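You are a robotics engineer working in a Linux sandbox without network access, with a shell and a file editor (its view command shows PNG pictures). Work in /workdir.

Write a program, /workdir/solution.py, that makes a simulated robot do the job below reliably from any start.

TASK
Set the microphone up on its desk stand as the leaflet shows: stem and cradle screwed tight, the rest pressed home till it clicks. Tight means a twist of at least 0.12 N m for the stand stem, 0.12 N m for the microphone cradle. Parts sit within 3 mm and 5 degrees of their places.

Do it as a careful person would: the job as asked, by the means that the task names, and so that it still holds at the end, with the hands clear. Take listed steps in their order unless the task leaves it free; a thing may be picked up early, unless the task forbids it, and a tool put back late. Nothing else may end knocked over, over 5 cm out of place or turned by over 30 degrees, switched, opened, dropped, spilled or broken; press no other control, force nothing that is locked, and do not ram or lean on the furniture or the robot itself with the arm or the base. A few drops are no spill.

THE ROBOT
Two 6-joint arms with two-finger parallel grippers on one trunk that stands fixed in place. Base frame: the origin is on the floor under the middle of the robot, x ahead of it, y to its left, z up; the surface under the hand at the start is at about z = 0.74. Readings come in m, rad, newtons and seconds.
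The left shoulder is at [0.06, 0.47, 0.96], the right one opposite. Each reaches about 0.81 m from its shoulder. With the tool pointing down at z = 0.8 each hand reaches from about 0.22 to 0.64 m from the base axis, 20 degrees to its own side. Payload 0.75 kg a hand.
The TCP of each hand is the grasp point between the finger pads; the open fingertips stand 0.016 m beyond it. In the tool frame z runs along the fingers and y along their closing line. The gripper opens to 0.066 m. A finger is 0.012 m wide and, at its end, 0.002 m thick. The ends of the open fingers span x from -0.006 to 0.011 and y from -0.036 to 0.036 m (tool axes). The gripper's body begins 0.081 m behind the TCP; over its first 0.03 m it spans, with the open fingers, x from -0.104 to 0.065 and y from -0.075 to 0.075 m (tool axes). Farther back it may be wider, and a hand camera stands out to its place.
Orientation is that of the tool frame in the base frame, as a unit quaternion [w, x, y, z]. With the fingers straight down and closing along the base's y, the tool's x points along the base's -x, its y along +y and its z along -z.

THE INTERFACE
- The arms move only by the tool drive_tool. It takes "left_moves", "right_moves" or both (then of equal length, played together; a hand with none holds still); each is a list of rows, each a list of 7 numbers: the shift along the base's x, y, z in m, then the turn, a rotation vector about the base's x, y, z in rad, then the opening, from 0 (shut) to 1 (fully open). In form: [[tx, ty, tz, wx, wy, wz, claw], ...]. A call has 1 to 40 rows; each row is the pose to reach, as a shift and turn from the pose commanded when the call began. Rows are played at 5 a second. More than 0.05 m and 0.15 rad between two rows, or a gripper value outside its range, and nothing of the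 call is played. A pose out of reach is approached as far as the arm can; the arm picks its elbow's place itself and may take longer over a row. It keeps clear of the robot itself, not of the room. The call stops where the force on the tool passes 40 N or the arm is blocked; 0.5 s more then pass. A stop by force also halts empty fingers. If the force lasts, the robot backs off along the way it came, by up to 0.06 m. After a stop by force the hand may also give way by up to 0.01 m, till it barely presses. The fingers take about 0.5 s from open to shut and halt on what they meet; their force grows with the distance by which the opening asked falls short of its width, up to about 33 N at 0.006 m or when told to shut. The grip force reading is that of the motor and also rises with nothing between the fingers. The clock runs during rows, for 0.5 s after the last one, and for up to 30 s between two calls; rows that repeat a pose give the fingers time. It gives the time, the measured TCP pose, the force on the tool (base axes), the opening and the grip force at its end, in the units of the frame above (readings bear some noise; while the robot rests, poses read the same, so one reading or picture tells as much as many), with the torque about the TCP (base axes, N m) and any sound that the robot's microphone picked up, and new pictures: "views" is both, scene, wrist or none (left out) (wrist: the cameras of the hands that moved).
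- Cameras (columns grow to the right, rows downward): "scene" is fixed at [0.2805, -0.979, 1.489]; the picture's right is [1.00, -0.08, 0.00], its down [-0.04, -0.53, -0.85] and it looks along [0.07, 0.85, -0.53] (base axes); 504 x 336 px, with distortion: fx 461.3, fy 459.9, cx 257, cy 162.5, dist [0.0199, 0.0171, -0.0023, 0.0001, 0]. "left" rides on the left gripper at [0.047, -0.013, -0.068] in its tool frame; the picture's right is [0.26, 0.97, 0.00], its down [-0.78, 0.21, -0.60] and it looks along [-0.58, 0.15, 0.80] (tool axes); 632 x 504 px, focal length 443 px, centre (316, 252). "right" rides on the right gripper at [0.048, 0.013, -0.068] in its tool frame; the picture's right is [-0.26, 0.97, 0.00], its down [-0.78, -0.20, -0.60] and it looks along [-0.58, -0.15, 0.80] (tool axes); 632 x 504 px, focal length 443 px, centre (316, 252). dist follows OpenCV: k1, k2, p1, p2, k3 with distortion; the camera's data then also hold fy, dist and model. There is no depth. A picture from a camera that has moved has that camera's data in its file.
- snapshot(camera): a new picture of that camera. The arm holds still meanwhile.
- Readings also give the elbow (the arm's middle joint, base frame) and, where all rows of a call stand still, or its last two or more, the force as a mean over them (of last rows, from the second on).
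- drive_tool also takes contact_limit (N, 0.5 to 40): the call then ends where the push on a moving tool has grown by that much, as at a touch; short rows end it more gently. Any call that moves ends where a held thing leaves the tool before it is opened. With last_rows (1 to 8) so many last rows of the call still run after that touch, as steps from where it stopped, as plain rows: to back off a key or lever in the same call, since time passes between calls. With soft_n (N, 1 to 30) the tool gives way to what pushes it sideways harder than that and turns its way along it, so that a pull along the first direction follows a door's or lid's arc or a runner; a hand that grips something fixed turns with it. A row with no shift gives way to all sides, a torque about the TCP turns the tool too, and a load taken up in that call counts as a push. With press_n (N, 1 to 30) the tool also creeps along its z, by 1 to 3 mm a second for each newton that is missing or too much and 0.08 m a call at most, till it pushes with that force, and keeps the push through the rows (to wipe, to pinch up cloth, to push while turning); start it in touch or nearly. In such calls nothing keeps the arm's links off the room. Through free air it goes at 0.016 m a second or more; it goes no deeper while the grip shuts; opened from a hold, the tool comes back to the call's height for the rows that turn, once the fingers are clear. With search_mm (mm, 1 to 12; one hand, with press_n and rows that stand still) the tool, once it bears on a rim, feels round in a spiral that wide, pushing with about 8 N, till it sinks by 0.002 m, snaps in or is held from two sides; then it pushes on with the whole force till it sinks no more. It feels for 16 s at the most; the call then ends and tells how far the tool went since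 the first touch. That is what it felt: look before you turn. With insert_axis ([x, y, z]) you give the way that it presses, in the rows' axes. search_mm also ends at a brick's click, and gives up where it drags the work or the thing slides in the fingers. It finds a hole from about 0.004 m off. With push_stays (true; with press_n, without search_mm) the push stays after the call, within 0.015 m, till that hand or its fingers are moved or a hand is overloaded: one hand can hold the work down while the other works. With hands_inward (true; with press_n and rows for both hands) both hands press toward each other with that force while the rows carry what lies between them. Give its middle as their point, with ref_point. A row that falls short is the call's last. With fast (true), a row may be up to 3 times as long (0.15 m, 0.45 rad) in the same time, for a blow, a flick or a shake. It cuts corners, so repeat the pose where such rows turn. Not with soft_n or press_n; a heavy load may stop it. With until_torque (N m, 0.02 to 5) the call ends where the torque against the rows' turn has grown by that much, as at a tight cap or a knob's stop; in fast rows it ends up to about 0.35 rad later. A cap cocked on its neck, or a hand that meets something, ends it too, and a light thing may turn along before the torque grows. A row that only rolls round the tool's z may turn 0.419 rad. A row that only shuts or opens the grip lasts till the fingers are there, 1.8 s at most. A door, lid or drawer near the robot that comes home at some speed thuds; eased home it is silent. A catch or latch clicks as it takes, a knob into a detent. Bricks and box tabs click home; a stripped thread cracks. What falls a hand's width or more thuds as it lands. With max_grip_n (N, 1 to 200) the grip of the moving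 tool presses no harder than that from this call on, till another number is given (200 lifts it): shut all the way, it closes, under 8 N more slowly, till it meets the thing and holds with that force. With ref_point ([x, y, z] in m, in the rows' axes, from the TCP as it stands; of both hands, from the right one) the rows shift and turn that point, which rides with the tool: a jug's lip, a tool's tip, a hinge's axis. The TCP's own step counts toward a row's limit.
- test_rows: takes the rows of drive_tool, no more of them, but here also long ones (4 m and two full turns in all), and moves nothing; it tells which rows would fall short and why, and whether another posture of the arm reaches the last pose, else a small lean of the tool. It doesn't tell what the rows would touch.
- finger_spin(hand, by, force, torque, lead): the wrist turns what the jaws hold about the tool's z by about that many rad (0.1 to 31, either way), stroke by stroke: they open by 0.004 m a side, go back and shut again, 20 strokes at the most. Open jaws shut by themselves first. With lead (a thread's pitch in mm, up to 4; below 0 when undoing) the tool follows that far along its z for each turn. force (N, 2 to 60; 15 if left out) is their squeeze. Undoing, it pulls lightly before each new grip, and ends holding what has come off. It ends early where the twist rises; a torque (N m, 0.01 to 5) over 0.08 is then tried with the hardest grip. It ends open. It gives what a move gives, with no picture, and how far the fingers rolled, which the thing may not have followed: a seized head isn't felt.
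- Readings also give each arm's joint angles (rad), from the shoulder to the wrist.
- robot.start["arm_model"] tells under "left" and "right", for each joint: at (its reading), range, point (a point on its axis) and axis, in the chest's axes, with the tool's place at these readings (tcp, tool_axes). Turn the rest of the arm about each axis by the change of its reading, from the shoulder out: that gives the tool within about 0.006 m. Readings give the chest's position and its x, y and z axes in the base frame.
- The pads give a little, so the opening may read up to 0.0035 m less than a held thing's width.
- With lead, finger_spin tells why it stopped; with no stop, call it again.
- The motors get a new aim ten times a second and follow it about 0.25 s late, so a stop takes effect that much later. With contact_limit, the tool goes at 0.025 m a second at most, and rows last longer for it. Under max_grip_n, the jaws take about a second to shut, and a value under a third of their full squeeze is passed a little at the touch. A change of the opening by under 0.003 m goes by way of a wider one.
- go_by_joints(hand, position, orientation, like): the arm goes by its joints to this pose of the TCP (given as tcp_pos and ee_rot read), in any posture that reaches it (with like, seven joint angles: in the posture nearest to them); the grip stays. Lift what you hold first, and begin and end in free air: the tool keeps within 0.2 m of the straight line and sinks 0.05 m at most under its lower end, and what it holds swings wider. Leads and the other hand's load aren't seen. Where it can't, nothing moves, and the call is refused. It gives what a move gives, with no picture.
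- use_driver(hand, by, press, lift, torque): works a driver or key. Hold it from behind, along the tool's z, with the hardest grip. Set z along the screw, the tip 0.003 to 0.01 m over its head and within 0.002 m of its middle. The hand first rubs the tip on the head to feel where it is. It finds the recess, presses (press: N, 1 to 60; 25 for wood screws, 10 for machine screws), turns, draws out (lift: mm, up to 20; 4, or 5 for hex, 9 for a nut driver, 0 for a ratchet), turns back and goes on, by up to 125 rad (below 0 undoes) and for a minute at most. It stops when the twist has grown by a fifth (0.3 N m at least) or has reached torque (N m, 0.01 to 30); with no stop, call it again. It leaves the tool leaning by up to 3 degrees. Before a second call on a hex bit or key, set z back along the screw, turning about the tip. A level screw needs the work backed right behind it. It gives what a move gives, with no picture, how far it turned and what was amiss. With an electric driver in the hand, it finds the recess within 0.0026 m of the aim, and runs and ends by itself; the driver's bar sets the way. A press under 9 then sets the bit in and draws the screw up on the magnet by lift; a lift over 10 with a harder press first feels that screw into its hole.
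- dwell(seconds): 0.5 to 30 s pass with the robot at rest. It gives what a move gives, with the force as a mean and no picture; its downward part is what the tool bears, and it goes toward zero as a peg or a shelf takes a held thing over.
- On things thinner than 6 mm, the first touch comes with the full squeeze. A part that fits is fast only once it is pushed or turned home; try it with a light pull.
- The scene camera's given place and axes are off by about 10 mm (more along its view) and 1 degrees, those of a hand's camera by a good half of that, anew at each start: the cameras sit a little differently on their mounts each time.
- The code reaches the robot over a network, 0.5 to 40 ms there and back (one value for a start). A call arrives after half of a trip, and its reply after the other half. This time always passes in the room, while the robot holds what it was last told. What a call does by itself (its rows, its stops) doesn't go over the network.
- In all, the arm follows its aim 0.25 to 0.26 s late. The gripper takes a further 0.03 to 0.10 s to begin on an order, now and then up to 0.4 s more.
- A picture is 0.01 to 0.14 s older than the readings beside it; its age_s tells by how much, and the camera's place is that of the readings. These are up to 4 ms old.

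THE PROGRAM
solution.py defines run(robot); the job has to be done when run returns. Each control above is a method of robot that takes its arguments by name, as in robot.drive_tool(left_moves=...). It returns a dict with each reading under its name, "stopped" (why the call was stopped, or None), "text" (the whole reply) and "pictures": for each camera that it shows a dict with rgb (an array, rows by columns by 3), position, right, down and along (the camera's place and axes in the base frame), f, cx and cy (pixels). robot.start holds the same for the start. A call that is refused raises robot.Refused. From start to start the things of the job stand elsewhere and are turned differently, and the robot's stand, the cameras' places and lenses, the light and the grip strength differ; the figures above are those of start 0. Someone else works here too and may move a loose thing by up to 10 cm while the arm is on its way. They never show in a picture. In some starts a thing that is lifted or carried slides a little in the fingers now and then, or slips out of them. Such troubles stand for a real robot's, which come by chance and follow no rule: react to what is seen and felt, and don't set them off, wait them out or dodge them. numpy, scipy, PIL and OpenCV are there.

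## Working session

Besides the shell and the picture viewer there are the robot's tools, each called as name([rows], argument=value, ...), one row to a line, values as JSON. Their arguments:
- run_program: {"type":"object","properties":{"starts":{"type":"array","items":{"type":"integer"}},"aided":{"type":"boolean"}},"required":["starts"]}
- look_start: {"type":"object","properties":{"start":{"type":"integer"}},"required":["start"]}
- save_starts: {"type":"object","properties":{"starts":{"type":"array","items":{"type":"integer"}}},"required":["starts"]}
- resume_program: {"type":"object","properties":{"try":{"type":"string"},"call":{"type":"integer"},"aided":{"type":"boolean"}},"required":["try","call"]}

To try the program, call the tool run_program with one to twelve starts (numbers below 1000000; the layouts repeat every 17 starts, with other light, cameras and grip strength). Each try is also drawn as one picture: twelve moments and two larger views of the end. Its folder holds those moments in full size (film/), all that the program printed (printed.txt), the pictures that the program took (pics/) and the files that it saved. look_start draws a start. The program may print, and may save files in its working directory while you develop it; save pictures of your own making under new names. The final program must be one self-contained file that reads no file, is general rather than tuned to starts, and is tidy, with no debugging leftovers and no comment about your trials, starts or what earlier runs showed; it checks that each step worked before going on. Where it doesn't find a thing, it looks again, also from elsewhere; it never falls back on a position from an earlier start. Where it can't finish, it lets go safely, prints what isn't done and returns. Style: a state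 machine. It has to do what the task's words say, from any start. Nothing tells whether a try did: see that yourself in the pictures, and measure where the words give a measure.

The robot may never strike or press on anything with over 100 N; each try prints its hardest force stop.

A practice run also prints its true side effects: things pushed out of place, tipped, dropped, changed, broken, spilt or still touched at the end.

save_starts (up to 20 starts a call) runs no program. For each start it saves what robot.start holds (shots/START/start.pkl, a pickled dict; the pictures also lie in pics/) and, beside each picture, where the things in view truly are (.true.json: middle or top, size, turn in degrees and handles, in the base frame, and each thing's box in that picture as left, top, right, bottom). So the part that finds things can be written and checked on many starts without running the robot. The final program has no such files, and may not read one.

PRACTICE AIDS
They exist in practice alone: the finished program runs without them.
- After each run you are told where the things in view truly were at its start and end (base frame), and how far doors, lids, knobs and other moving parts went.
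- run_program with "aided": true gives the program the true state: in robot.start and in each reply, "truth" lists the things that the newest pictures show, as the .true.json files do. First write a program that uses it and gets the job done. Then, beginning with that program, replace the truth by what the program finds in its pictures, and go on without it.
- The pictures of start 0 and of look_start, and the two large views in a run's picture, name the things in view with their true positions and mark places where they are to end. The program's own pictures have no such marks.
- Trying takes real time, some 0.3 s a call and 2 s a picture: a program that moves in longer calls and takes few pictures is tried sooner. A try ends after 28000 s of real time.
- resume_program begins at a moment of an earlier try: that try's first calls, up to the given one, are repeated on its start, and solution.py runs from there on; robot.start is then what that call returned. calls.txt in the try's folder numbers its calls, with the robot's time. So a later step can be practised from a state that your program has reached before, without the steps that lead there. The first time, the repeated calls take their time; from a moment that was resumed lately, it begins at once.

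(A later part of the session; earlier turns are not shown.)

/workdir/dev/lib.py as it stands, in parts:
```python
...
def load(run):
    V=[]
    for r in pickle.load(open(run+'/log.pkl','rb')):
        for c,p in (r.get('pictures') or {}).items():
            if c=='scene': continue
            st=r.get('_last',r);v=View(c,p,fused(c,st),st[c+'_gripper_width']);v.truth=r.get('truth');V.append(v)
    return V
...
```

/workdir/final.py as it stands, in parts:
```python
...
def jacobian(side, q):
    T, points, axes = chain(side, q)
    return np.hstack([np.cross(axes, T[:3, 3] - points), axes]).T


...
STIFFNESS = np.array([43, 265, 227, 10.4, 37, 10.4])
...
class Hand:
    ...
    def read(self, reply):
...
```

View /workdir/m1.png

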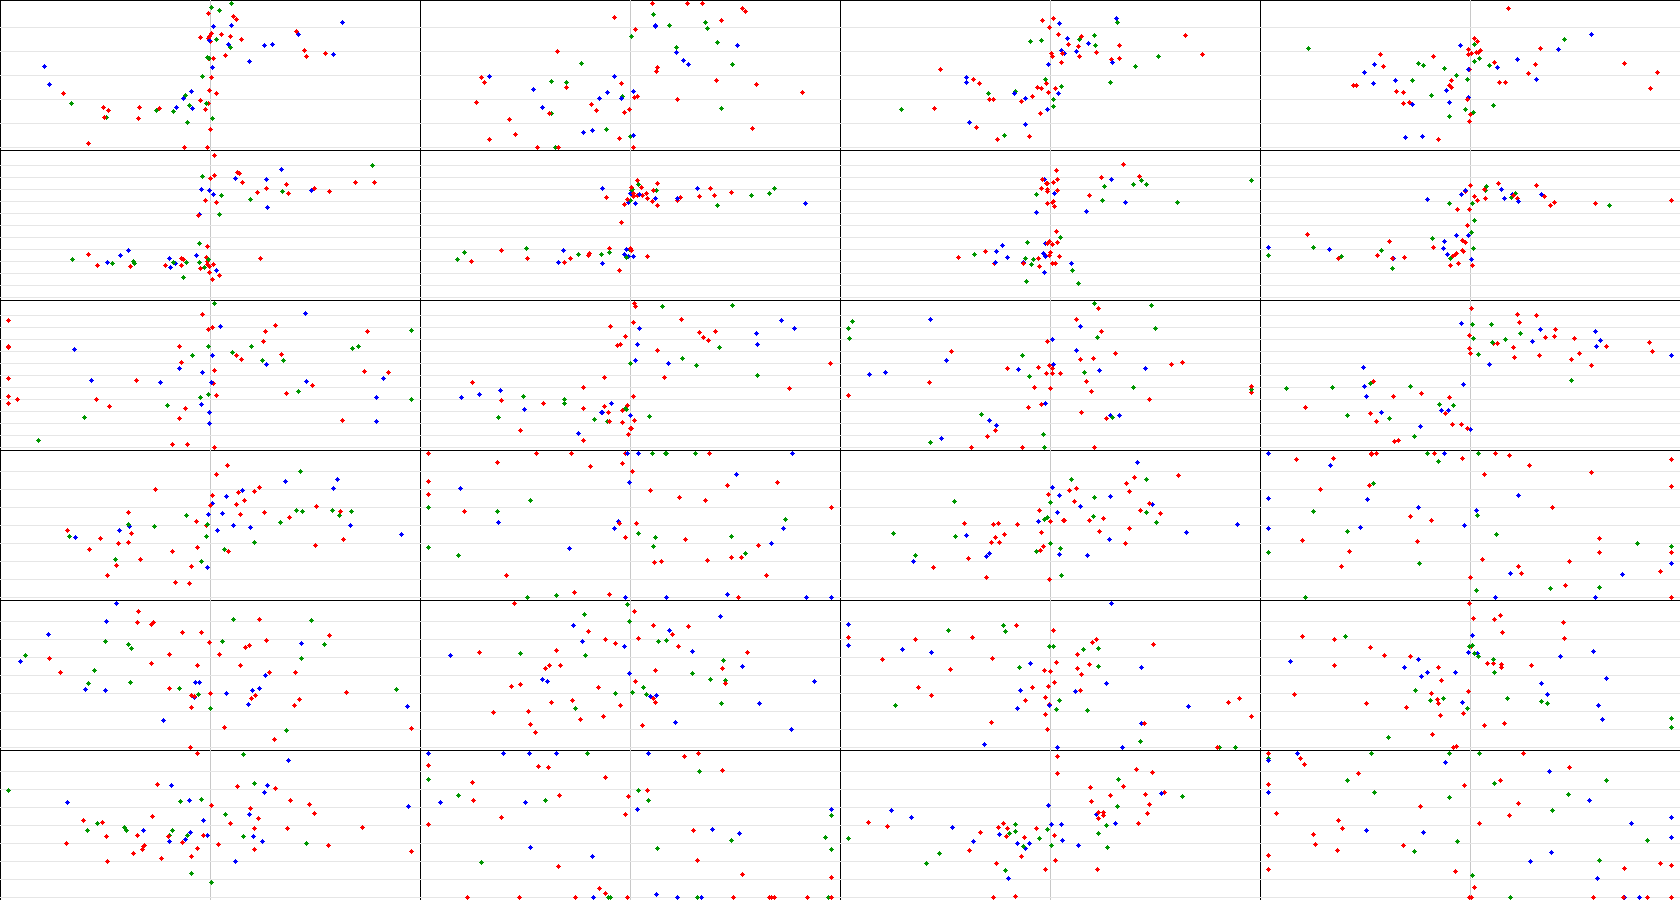

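```bash
cd /workdir && export OMP_NUM_THREADS=1 OPENBLAS_NUM_THREADS=1 && cat > dev/h3.py <<'E'
exec(open('/workdir/dev/lib.py').read())
D=pickle.load(open('/workdir/runs/030_start11/D.pkl','rb'))
np.set_printoptions(precision=1)
for b in (0,1):
    B=D[70*b:70*b+70];A=np.array([d[2] for d in B]);Q=np.array([d[3] for d in B]);Q2=np.array([d[3] if d[4] is None else d[4] for d in B])
    for i in range(10,28):
        d=B[i];J=jacobian(d[0],d[3]);tau=-J.T@np.r_[d[6],d[7]]
        print(d[5],'da',(A[i]-A[i-1])*1e3,'dq',(Q[i]-Q2[i-1])*1e3,'e',(A[i]-Q[i]-np.median(A-Q,0))*1e3,'tau/K',tau/STIFFNESS*1e3,'' if d[4] is None else (d[4]-d[3])*1e3)
    E=(A-Q2)*1e3;T=np.array([-jacobian(d[0],d[3]).T@np.r_[d[6],d[7]]/STIFFNESS*1e3 for d in B]);R=E-T;R-=R.mean(0)
    print('sd of e - tau/K',R.std(0));print(np.corrcoef(R.T));print('auto',[round(np.corrcoef(R[1:,j],R[:-1,j])[0,1],2) for j in range(6)])
    C=R@jacobian(B[0][0],Q[0]).T;print('cart',C.std(0))
E
python dev/h3.py
```

```text
3 da [ -6.4   2.  -16.9   8.   -8.7  -4. ] dq [ 0.2  5.  -8.7  6.3  0.  -5.8] e [-4.5 20.5 -7.   5.9 -3.9 -0.1] tau/K [  6.3  -3.5 -11.3  19.  -54.    0.7] 
6 da [  7.5 -27.8  -2.    8.   -8.    9. ] dq [  1.3  -6.2  -8.3   8.9 -13.2   4. ] e [ 1.7 -1.1 -0.8  5.   1.2  5. ] tau/K [-3.9  0.4 11.1 -0.4 59.3  2.6] 
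1 da [  4.   29.5  13.7   0.   -2.  -12.7] dq [ 1.7  2.1 12.4  7.3 -2.8 -8.8] e [ 4.  26.4  0.5 -2.3  2.1  1.2] tau/K [-8.8  5.8  4.8 -4.2  0.1  1.4] [ 0.2  0.1  0.9  0.1 -0.5  0.1]
1 da [  0.  -24.4   2.    2.   -2.    9.8] dq [ 1.4 -0.2  9.2 -0.2 -5.  10.6] e [ 2.3  2.1 -7.5 -0.2  5.6  0.3] tau/K [ -4.4  -0.4  13.5 -10.6  74.7   0.5] 
3 da [ -7.2   0.  -15.2   0.    7.3   8. ] dq [ -1.4  -0.8 -11.9  -0.2   7.1   3.1] e [ -3.4   2.9 -10.8   0.1   5.8   5.2] tau/K [-9.7 -7.3 -6.5 -7.5 -3.6  0.3] 
6 da [ 8.2 -8.  22.3  2.  -7.3  8. ] dq [ 1.5 -5.7 12.   0.9 -7.2  5.4] e [ 3.2  0.5 -0.5  1.2  5.7  7.7] tau/K [ 2.6  1.6 14.4  5.6 72.5  0.5] [ 0.  -1.2  1.6  0.  -0.3 -0. ]
1 da [-8.6 -8.   1.   4.   0.   2. ] dq [ 0.  -2.   0.2  3.8  6.   6.9] e [-5.4 -4.2 -1.3  1.4  0.1  2.9] tau/K [ 0.2 -2.7  7.4  3.5 50.  -0.5] 
1 da [  5.8   0.  -18.3   2.    0.    0. ] dq [ -0.1  -1.8 -19.1   0.2   2.9   0.1] e [ 0.5 -2.4 -0.5  3.2 -2.8  2.8] tau/K [ 1.2 -5.3 -3.4  8.6  2.9 -0.8] 
3 da [ 2.  -8.  15.7  2.  -1.   8. ] dq [ 0.5 -6.8 10.3  4.9 -7.3  2.3] e [ 2.  -3.6  4.9  0.3  3.5  8.5] tau/K [-1.3  1.9 12.6  2.9 66.1  1.3] [ 0.1 -0.2  0.1  0.   0.2  0. ]
6 da [ 1.  29.8  1.   4.   6.4  8. ] dq [ 2.7  1.8  6.7  1.1  6.4 13.8] e [ 0.2 24.7 -1.   3.1  3.2  2.6] tau/K [  7.8  -0.6  -5.3  20.5 -25.   -1.5] 
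1 da [  4.    4.  -19.8   2.    4.    2. ] dq [  2.2   7.2 -16.1   2.4   9.5   3.4] e [ 2.  21.4 -4.7  2.7 -2.2  1.3] tau/K [ -3.4  -4.3 -12.6   6.4 -54.5   2. ] 
1 da [-12.2   4.   10.3  -7.1   4.    1. ] dq [-1.8  2.2  7.1 -5.7 -5.   1.5] e [-8.4 23.2 -1.6  1.3  6.8  0.8] tau/K [ -3.4  -0.2  -5.9   6.4 -30.    3.2] [-1.8  1.1  0.3 -0.4  1.9  1.9]
3 da [  7.  -26.9   8.    9.6  -7.6   4. ] dq [-0.  -1.6  3.7  9.9 -5.4 -0.6] e [ 0.4 -3.2  2.5  1.5  2.7  3.5] tau/K [ 8.4  3.4 15.5 13.4 71.7  1.2] 
6 da [-5.4 31.3  1.   1.  -1.   1. ] dq [-1.2  3.9  0.2  2.8  3.4  2.7] e [-3.7 24.2  3.3 -0.3 -1.7  1.7] tau/K [ -1.7   2.6   0.2   1.7 -12.7   3.1] 
1 da [-8.   1.   2.  -8.2  7.  -8.3] dq [-7.3  3.9  1.8 -6.4  2.5 -7.4] e [-4.4 21.3  3.4 -2.2  2.8  0.9] tau/K [  1.7   1.6  -3.2  -4.1 -21.1   1. ] [ 0.1  0.1 -0.2 -1.   0.5 -0. ]
1 da [  3.5 -30.    4.   -8.    0.    8.3] dq [ 0.1  0.2 -0.1 -7.6  5.9  4.5] e [-1.1 -9.   7.7 -1.6 -3.6  4.7] tau/K [ -7.5  -2.    5.8 -21.4  45.2  -2.1] 
3 da [ 8.   0.   0.   0.   8.  -6.8] dq [ 1.5 -5.3  2.9 -0.3  0.9 -1.5] e [ 5.4 -3.7  4.8 -1.3  3.5 -0.6] tau/K [ 4.9  3.1 16.3  2.  79.7  0. ] 
6 da [ 0.  36.4  1.  11.   0.  -1. ] dq [ 3.8  5.   3.9  9.7  3.9 -1.4] e [ 1.6 27.8  1.8 -0.1 -0.4 -0.2] tau/K [ 2.9  2.7  1.4 14.2 -6.7 -0.2] [ 0.1  0.2  0.   0.  -0.2  0. ]
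sd of e - tau/K [ 5.5 11.6  8.6 12.1 36.5  3.2]
[[ 1.   0.1 -0.1  0.7  0.1 -0.1]
 [ 0.1  1.   0.3 -0.   0.9 -0.1]
 [-0.1  0.3  1.  -0.3  0.6 -0.2]
 [ 0.7 -0.  -0.3  1.  -0.1 -0.2]
 [ 0.1  0.9  0.6 -0.1  1.  -0.2]
 [-0.1 -0.1 -0.2 -0.2 -0.2  1. ]]
auto [np.float64(0.07), np.float64(0.28), np.float64(0.17), np.float64(0.11), np.float64(0.13), np.float64(0.05)]
cart [ 6.   6.7  7.1 41.2 34.2  7.8]
3 da [-9.   4.   2.  -8.6  2.   0. ] dq [-3.4  1.8  8.9 -5.1 -3.2 -2.9] e [ 1.7  4.   2.9 -8.2  6.4  8.9] tau/K [ 7.5  0.7 -1.5  2.1 -2.9 -2.3] 
6 da [ -4.  -29.1 -11.6  -1.   -7.7   8.4] dq [-1.6 -5.  -9.  -9.1  1.4 15. ] e [ -0.7 -20.2   0.3  -0.1  -2.8   2.4] tau/K [-15.5  -5.9  -1.   -3.7   2.2   7.9] 
1 da [-4.  20.  14.6 -2.   0.   2. ] dq [-4.4 -1.6  4.8 -0.3 -5.1  4.4] e [-0.3  1.4 10.1 -1.8  2.4 -0.1] tau/K [ 0.9  3.9  4.2  0.   6.3 -3.4] [-0.8  0.5  1.   0.4 -1.  -0.2]
1 da [ -1.  -23.9   0.   12.9   5.6 -13.8] dq [-0.6 -4.1 -0.3 -0.3  4.1 -3.8] e [  0.  -18.9   9.4  11.1   5.   -9.8] tau/K [ 1.3 -5.2  5.8 -4.8 30.6 -7.4] 
3 da [-8.  25.3  0.   0.   1.  -4. ] dq [ -5.5   0.6   3.7  10.8   2.5 -10.3] e [-2.5  5.9  5.7  0.3  3.5 -3.5] tau/K [ 7.3  3.7  4.   0.7  8.3 -5.3] 
6 da [ -4.  -24.1   0.    4.    2.   -2. ] dq [-2.6 -0.1  0.4 -0.1  9.  -2.6] e [ -3.9 -18.2   5.3   4.3  -3.5  -2.9] tau/K [-8.9 -4.  -1.3  1.4  2.3  7.5] [-0.6 -0.3 -0.2  1.5  0.1 -2.3]
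1 da [ -8.   24.7 -15.8   8.   -7.9   4.2] dq [-8.3  4.8 -8.9  6.8 -7.  -0.1] e [-2.9  1.9 -1.3  4.1 -4.5  3.7] tau/K [ -7.3  -1.3  -9.7  -6.8 -34.6   4.4] 
1 da [ 9.2  1.  17.4 -6.7 -1.   0. ] dq [ 6.   0.8  5.9 -9.2 -5.9 12.3] e [ 0.2  2.1 10.2  6.6  0.4 -8.6] tau/K [-2.3  5.5  8.1  1.4 17.  -1.7] 
3 da [ -4.6 -17.8 -12.9   9.    4.3   1. ] dq [ 0.  -0.   1.4  2.4  5.6  4.7] e [ -4.4 -15.7  -4.   13.2  -0.8 -12.3] tau/K [ 5.8 -7.6 -7.  -1.6 -9.2 -0.9] [-0.4 -0.5 -1.9 -0.4  1.  -0.2]
6 da [ 0.  -1.  -8.   2.   1.  -5.4] dq [ 0.3 -0.3 -7.3  0.6  1.8 -2.5] e [ -4.3 -16.   -2.9  14.9  -2.7 -14.9] tau/K [ 2.5 -8.1 -7.  -5.  -8.8 -2.1] 
1 da [-8.  23.7 21.7  0.   2.  13.4] dq [-6.4  0.5 13.9  5.5  0.4 10. ] e [ -5.8   7.2   4.9   9.4  -1.  -11.6] tau/K [-0.9  5.6  8.8 -0.5 19.7 -5. ] 
1 da [ -4.    1.    0.  -12.9   8.    0. ] dq [-10.3   1.9   2.4   7.5   0.3 -20.8] e [  0.5   6.3   2.5 -11.1   6.7   9.3] tau/K [-12.8   1.5   1.8  -0.6   7.7   7.5] [-0.1 -0.4  1.4  0.6 -0.6 -0.3]
3 da [ 8.1  8.   8.  -2.   0.   4. ] dq [  7.1  10.1   4.6 -15.3  -0.2  15.6] e [ 1.6  4.6  4.5  1.6  7.4 -2.1] tau/K [17.4  5.3  5.7 10.9 11.7 -5.2] 
6 da [  4.  -22.4   4.    0.    1.    8. ] dq [ 3.7  0.2  0.5 12.3  7.8 -5.1] e [  1.9 -18.1   8.  -10.6   0.6  11. ] tau/K [-16.8  -0.8   5.7  -4.4  18.3   5.2] 
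1 da [  8.   -8.    4.   -4.  -13.4   1. ] dq [ 1.6 -7.1  0.3 -8.6 -6.9  3.8] e [  8.3 -18.9  11.7  -6.   -5.8   8.2] tau/K [ 3.4 -1.4  7.7 -0.9 25.1 -8.4] [ 2.3 -1.9  1.4 -7.2 -0.9  8.7]
1 da [  8.    0.  -17.4  -4.    6.6  -6.9] dq [  5.   -1.4  -0.1   1.7  -2.9 -14.6] e [  9.  -15.6  -7.   -4.5   4.5   7.2] tau/K [ 0.3 -6.1 -2.3  0.8 -2.2  2.8] 
3 da [ 1.  19.5 11.8  0.   1.  11.7] dq [ 5.4  0.1  0.  -6.9 -0.1 17.2] e [4.6 3.8 4.8 2.4 5.6 1.7] tau/K [ 7.5  2.   1.8  4.9  4.6 -2.1] 
6 da [  1.    8.  -17.3   5.4  -8.   -7. ] dq [  4.1  12.2 -11.7  -0.2   3.2   1.9] e [ 1.6 -0.4 -0.8  8.  -5.6 -7.2] tau/K [ 13.   -0.3  -8.5  -0.3 -31.4  -4.5] [ 0.7 -0.  -0.5  0.4 -0.3  0.4]
sd of e - tau/K [ 8.8  7.5  3.5 10.5 20.   7.3]
[[ 1.  -0.2 -0.  -0.  -0.1  0.1]
 [-0.2  1.   0.2  0.1  0.7  0. ]
 [-0.   0.2  1.  -0.   0.3  0.1]
 [-0.   0.1 -0.   1.   0.2 -0.4]
 [-0.1  0.7  0.3  0.2  1.  -0.1]
 [ 0.1  0.   0.1 -0.4 -0.1  1. ]]
auto [np.float64(-0.22), np.float64(0.1), np.float64(0.15), np.float64(0.2), np.float64(-0.04), np.float64(0.28)]
cart [ 3.5  3.6  6.9 21.  19.3 10.4]
```

```bash
cd /workdir && ls && cat mk.sh && wc -l src/* && cat src/00_head* src/10_geom* src/20_arm* src/30_shapes*
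```

```text
__pycache__
dev
final.py
lay.py
m1.png
m2.png
mk.sh
mont.py
pics
runs
shots
solution.py
src
start0
#!/bin/sh
cd /workdir; for f in src/*.py; do cat $f; printf '\n\n'; done | head -c -2 > final.py
cat final.py dev/harness.py "$@" > solution.py; python -m py_compile solution.py
   17 src/00_head.py
  128 src/10_geom.py
   72 src/20_arm.py
  110 src/30_shapes.py
  155 src/40_picture.py
  316 src/50_world.py
  153 src/60_room.py
  200 src/70_hand.py
  121 src/72_scout.py
  205 src/74_plan.py
  268 src/80_job.py
 1745 total
"""Sets the microphone up on its desk stand: stem, cradle, body, grille and pop shield, in that order.

The hand cameras find the parts by their outlines. The same pictures correct the arms' readings, and
every grasp and every joint is preceded by a close look. A state machine (class Job) runs the steps,
checks each one and goes back a step when a check fails.
"""
import copy
from dataclasses import dataclass

import cv2
import numpy as np
from scipy import ndimage
from scipy.sparse import csgraph

TABLE = 0.74
MM = 0.001
X, Y, Z = np.eye(3)
# ---------------------------------------------------------------- geometry

def rot(vector):
    return cv2.Rodrigues(np.array(vector, float))[0]


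def unrot(matrix):
    return cv2.Rodrigues(np.ascontiguousarray(matrix))[0].ravel()


def from_quaternion(q):
    w, v = q[0], np.array(q[1:], float)
    size = np.linalg.norm(v)
    return rot(v / max(size, 1e-12) * 2 * np.arctan2(size, w))


def spin(axis, angle):
    """Rotations about one coordinate axis, for any array of angles."""
    angle = np.asarray(angle, float)
    i, j = (axis + 1) % 3, (axis + 2) % 3
    R = np.zeros(angle.shape + (3, 3))
    R[..., axis, axis] = 1
    R[..., i, i] = R[..., j, j] = np.cos(angle)
    R[..., j, i] = np.sin(angle)
    R[..., i, j] = -R[..., j, i]
    return R


def pose(p=(0, 0, 0), R=np.eye(3)):
    p = np.asarray(p, float)
    T = np.zeros(np.broadcast_shapes(p.shape[:-1], R.shape[:-2]) + (4, 4))
    T[..., :3, :3], T[..., :3, 3], T[..., 3, 3] = R, p, 1
    return T


def inverse(T):
    back = np.swapaxes(T[..., :3, :3], -1, -2)
    return pose(-(back @ T[..., :3, 3:])[..., 0], back)


def shifted(T, shift):
    return pose(T[..., :3, 3] + shift, T[..., :3, :3])


def twist(x):
    return pose(x[:3], rot(x[3:]))


def untwist(T):
    return np.r_[T[:3, 3], unrot(T[:3, :3])]


def adjoint(T):
    A = np.zeros((6, 6))
    A[:3, :3] = A[3:, 3:] = T[:3, :3]
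    A[:3, 3:] = np.cross(T[:3, 3], T[:3, :3].T).T
    return A


def apply(T, points):
    return points @ np.swapaxes(T[..., :3, :3], -1, -2) + T[..., None, :3, 3]


def unit(v):
    return v / (np.linalg.norm(v, axis=-1, keepdims=True) + 1e-12)


def wrap(angle, period=2 * np.pi):
    return (angle + period / 2) % period - period / 2


def yaw_of(T):
    return np.arctan2(T[1, 0], T[0, 0])


def lean_of(T):
    return np.arccos(np.clip(T[..., 2, 2], -1, 1))


def pointing(heading, tilt, roll=0.0):
    """The tool's axes when it points down, leans by tilt toward heading and is rolled about its z."""
    return spin(2, heading) @ spin(1, -np.asarray(tilt)) @ np.diag([-1.0, 1.0, -1.0]) @ spin(2, roll)


def grid(*axes):
    return np.stack(np.meshgrid(*axes, indexing="ij"), -1).reshape(-1, len(axes))


class Solids:
    """A set of boxes and cylinders (round about their own z)."""

    def __init__(self, frames=(), halves=(), rounds=()):
        self.frames = np.array(frames, float).reshape(-1, 4, 4)
        self.halves = np.array(halves, float).reshape(-1, 3)
        self.rounds = np.array(rounds, bool)
        self.back = inverse(self.frames)

    @staticmethod
    def join(sets):
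        return Solids(*map(np.concatenate, zip(*((s.frames, s.halves, s.rounds) for s in sets))))

    def __add__(self, other):
        return Solids.join([self, other])

    def placed(self, T):
        return Solids(T @ self.frames, self.halves, self.rounds)

    def distance(self, points):
        if not len(self.frames):
            return np.ones(len(points))
        p = np.abs(apply(self.back.astype(np.float32), points.astype(np.float32)))
        p[self.rounds, :, 0] = np.hypot(p[self.rounds, :, 0], p[self.rounds, :, 1])
        p[self.rounds, :, 1] = 0
        p -= self.halves[:, None].astype(np.float32)
        return (np.linalg.norm(np.maximum(p, 0), axis=2) + np.minimum(p.max(2), 0)).min(0)

    def hides(self, eye, points):
        """Whether the line of sight to each point passes through a solid."""
        start = apply(self.back, eye[None])
        ray = apply(self.back, points) - start + 1e-12
        half = self.halves[:, None] - 0.35 * MM
        ends = (-half - start) / ray, (half - start) / ray
        enter, leave = np.minimum(*ends).max(2), np.maximum(*ends).min(2)
        a, b = (ray[..., :2] ** 2).sum(2), (ray[..., :2] * start[..., :2]).sum(2)
        root = np.sqrt(np.maximum(b * b - a * ((start[..., :2] ** 2).sum(2) - half[..., 0] ** 2), 0))
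        enter = np.where(self.rounds[:, None], np.maximum(enter, (-b - root) / a), enter)
        leave = np.where(self.rounds[:, None], np.minimum(leave, (-b + root) / a), leave)
        return ((enter < leave) & (enter < 1) & (leave > 0)).any(0)
# ---------------------------------------------------------------- the arm and its gripper

SHOULDER = {"left": np.array([0.06, 0.47, 0.96]), "right": np.array([0.06, -0.47, 0.96])}
JOINT_SIGN = {"left": np.array([-1, 1, 1, -1, 1, -1]), "right": np.ones(6)}
JOINT_AXIS = (2, 1, 1, 2, 1, 2)
LINKS = np.array([[0, 0, 0], [0.05955, 0, 0.3], [0, 0, 0.2], [0, 0, 0.1], [0, 0, 0.1047], [0, 0, 0.095]])
JOINT_LOW = np.array([-2.9, -1.7, 0.36, -2.0, -1.7, -2.93])
JOINT_HIGH = np.array([2.9, 1.18, 2.9, 2.0, 2.1, 2.93])
FULL_OPENING = 0.066


def chain(side, q):
    """The tool's pose and the joints' points and axes, for any array of joint angles."""
    R, p = np.eye(3), np.broadcast_to(SHOULDER[side], q.shape[:-1] + (3,))
    points, axes = [], []
    for j, axis in enumerate(JOINT_AXIS):
        R = R @ spin(axis, q[..., j])
        points.append(p)
        axes.append(R[..., axis])
        p = p + R @ LINKS[j]
    return pose(p, R), np.stack(points, -2), np.stack(axes, -2)


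def jacobian(side, q):
    T, points, axes = chain(side, q)
    return np.hstack([np.cross(axes, T[:3, 3] - points), axes]).T


def solve_joints(side, T, near=np.zeros(6)):
    """Joint angles for tool poses (nan out of reach), with the wrist flipped as it is nearer to near."""
    wrist = T[..., :3, 3] - LINKS[4:, 2].sum() * T[..., :3, 2] - SHOULDER[side]
    upper, fore = np.linalg.norm(LINKS[1]), LINKS[2:4, 2].sum()
    kink = np.arctan2(LINKS[1, 0], LINKS[1, 2])
    cosine = ((wrist ** 2).sum(-1) - upper ** 2 - fore ** 2) / (2 * upper * fore)
    bend = np.where(np.abs(cosine) <= 1, np.arccos(np.clip(cosine, -1, 1)), np.nan)
    q1 = np.arctan2(wrist[..., 1], wrist[..., 0])
    q2 = (np.arctan2(np.hypot(wrist[..., 0], wrist[..., 1]), wrist[..., 2]) - kink
          - np.arctan2(fore * np.sin(bend), upper + fore * np.cos(bend)))
    q3 = bend + kink
    M = np.swapaxes(spin(2, q1) @ spin(1, q2 + q3), -1, -2) @ T[..., :3, :3]
    q4, q5, q6 = np.arctan2(M[..., 1, 2], M[..., 0, 2]), lean_of(M), np.arctan2(M[..., 2, 1], -M[..., 2, 0])
    one = np.stack([q1, q2, q3, q4, q5, q6], -1)
    other = np.stack([q1, q2, q3, wrap(q4 + np.pi), -q5, wrap(q6 + np.pi)], -1)
    first = np.abs(one - near)[..., 3:5].sum(-1) <= np.abs(other - near)[..., 3:5].sum(-1)
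    return np.where(first[..., None], one, other)


def within_range(q):
    return ((q > JOINT_LOW) & (q < JOINT_HIGH)).all(-1)


def finger_corners(width, sign, root=-0.04):
    """One finger as a wedge in the tool's axes: four corners at its tip, four at z = root."""
    tip = np.array([[-1.1, -0.3, 15], [8.8, -0.3, 15], [8.8, 1.5, 15], [-1.1, 1.5, 15]]) * MM
    wide = np.array([[-20.7, 5.1, -40], [19.8, 5.1, -40], [19.8, 25.3, -40], [-20.7, 25.3, -40]]) * MM
    corners = np.vstack([tip, tip + (wide - tip) * (0.015 - root) / 0.055])
    return (corners + Y * width / 2) * [1, sign, 1]


def fingers_hide(width, eye, points):
    """Whether a finger lies between the eye and each point (tool axes)."""
    hidden = np.zeros(len(points), bool)
    for sign in (-1, 1):
        corners = finger_corners(width, sign, -0.062)
        a, b, c = corners[[[0, 4, 0, 1, 2, 3], [1, 5, 1, 2, 3, 0], [2, 6, 4, 5, 6, 7]]]
        normal = unit(np.cross(b - a, c - a))
        normal *= np.sign(((a - corners.mean(0)) * normal).sum(1))[:, None]
        slope = (points - eye) @ normal.T + 1e-12
        t = (((a - eye) * normal).sum(1) + 0.6 * MM) / slope
        enter, leave = np.where(slope < 0, t, -9).max(1), np.where(slope > 0, t, 9).min(1)
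        hidden |= (enter < leave) & (enter < 1) & (leave > 0)
    return hidden
# ---------------------------------------------------------------- the parts (sizes in mm, z up from the foot)

STEP, DARK_LINE, RED_LINE = 0, 1, 2


def along_line(a, b, spacing):
    count = max(2, int(np.linalg.norm(b - a) / spacing))
    return a + (np.arange(count)[:, None] + 0.5) / count * (b - a), np.tile(unit(b - a), (count, 1))


class Shape:
    """A part's solids, and the edges that it shows in a picture."""

    def __init__(self, spacing=2.5, silhouette=False):
        self.spacing, self.silhouette = spacing * MM, silhouette
        self.solids = Solids()
        self.edges, self.sides, self.cap, self.hoop = [], [], None, None

    def ring(self, r, z, kind=STEP):
        angle = np.linspace(0, 2 * np.pi, max(12, int(2 * np.pi * r * MM / self.spacing)), endpoint=False)
        axes = spin(2, angle)
        self.edges.append(((axes[..., 0] * r + Z * z) * MM, axes[..., 1], kind))
        return self

    def line(self, a, b):
        self.edges.append((*along_line(np.array(a) * MM, np.array(b) * MM, self.spacing), STEP))
        return self

    def cylinder(self, r, low, high, rims=(True, True)):
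        self.solids += Solids([pose(Z * (low + high) / 2 * MM)], np.array([r, r, (high - low) / 2]) * MM, [True])
        self.sides.append((r * MM, low * MM, high * MM))
        for z, shown in zip((low, high), rims):
            if shown:
                self.ring(r, z)
        return self

    def box(self, low, high):
        low, high = np.array(low), np.array(high)
        self.solids += Solids([pose((low + high) / 2 * MM)], (high - low) / 2 * MM, [False])
        for corner in grid(*zip(low, high)):
            for axis in np.flatnonzero(corner == low):
                self.line(corner, corner + np.eye(3)[axis] * (high - low))
        return self

    def dome(self, r, low, high):
        self.cap = np.array([r, r, high - low]) * MM, Z * low * MM
        for angle in (0.45, 0.8, 1.2):
            half = np.array([r * np.cos(angle)] * 2 + [(high - low) * np.sin(angle) / 2]) * MM
            self.solids += Solids([pose(Z * (low * MM + half[2]))], half, [True])
        return self

    def disc(self, r, tube, z):
        """An upright disc that faces along x, with a round rim."""
        self.hoop = (r - tube) * MM, tube * MM, Z * z * MM
        self.solids += Solids([pose(Z * z * MM, spin(1, np.pi / 2))], np.array([r - 1, r - 1, tube / 2]) * MM, [True])
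        return self

    def outline(self, eye):
        """Points on the edges that the eye can see, with their directions and kinds."""
        edges = list(self.edges)
        for r, low, high in self.sides:
            for sign in (-1, 1):
                angle = np.arctan2(eye[1], eye[0]) + sign * np.arccos(min(1, r / np.hypot(*eye[:2])))
                foot = r * np.array([np.cos(angle), np.sin(angle), 0])
                edges.append((*along_line(foot + Z * low, foot + Z * high, self.spacing), STEP))
        if self.cap:
            size, middle = self.cap
            far = np.linalg.norm((eye - middle) / size)
            toward = (eye - middle) / size / far
            across = unit(np.cross(Z, toward))
            over = np.cross(toward, across)
            angle = np.linspace(0.15, np.pi - 0.15, 20)[:, None]
            rim = toward / far + np.sqrt(max(0, 1 - far ** -2)) * (across * np.cos(angle) + over * np.sin(angle))
            edges.append((rim * size + middle, unit((over * np.cos(angle) - across * np.sin(angle)) * size), STEP))
        if self.hoop:
            r, tube, middle = self.hoop
            axes = spin(0, np.linspace(0, 2 * np.pi, 60, endpoint=False))
            core, tangent = axes[..., 1] * r + middle, axes[..., 2]
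            out = unit(np.cross(tangent, core - eye))
            edges.append((core + out * tube * np.sign((out * axes[..., 1]).sum(1))[:, None], tangent, STEP))
        points, tangents, kinds = zip(*edges)
        points, tangents, kinds = np.vstack(points), np.vstack(tangents), np.repeat(kinds, [len(p) for p in points])
        seen = ~self.solids.hides(eye, 2 * points - eye if self.silhouette else points)
        return points[seen], tangents[seen], kinds[seen]


def base_shape():
    shape = Shape(3.5).cylinder(55, 0, 12.4).cylinder(5, 20.1, 29.3).box((49.5, -10.7, 0), (70.9, 10.7, 35.1))
    hole = [(56.6, -5.4, 35.1), (63.6, -5.4, 35.1), (63.6, 5.4, 35.1), (56.6, 5.4, 35.1)]
    for i in range(4):
        shape.line(hole[i - 1], hole[i])
    return shape


SHAPES = {
    "disc": Shape(3.5, silhouette=True).cylinder(55, 0, 12.4),
    "base": base_shape(),
    "stem": (Shape(2).cylinder(14.15, 0, 15.4).cylinder(8.9, 15.4, 69.3).cylinder(4.6, 69.3, 78, (False, False))
             .cylinder(4, 78, 81, (False, True))),
    "cradle": (Shape().cylinder(12, 0, 17.8, (True, False)).cylinder(21.9, 17.8, 45.8).ring(14.85, 45.8)
               .ring(22.4, 27.3, RED_LINE).ring(22.4, 38.3, RED_LINE)),
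    "body": (Shape().cylinder(14.9, 0, 84.7).cylinder(11.8, 84.7, 94.8, (False, True))
             .cylinder(2.7, 94.8, 106.7, (False, False)).cylinder(7.85, 106.7, 117.5, (True, False))
             .ring(5.85, 118.75).ring(15.1, 39.65, DARK_LINE).ring(15.1, 73.7, DARK_LINE)),
    "grille": Shape().cylinder(18, 0, 41, (True, False)).ring(18, 11.6).dome(18, 41, 52.1),
    "holder": Shape().box((-23.8, -23.8, 0), (23.8, 23.8, 23.8)),
    "rod": Shape().cylinder(8.5, 25, 63, (False, False)).cylinder(3.25, 63, 167, (False, False)),
    "shield": (Shape(3).box((-7.35, -7.7, 24.7), (7.35, 7.7, 62.8)).cylinder(3.25, 62.8, 167.4, (False, False))
               .disc(41.7, 3.1, 209.1)),
}
```

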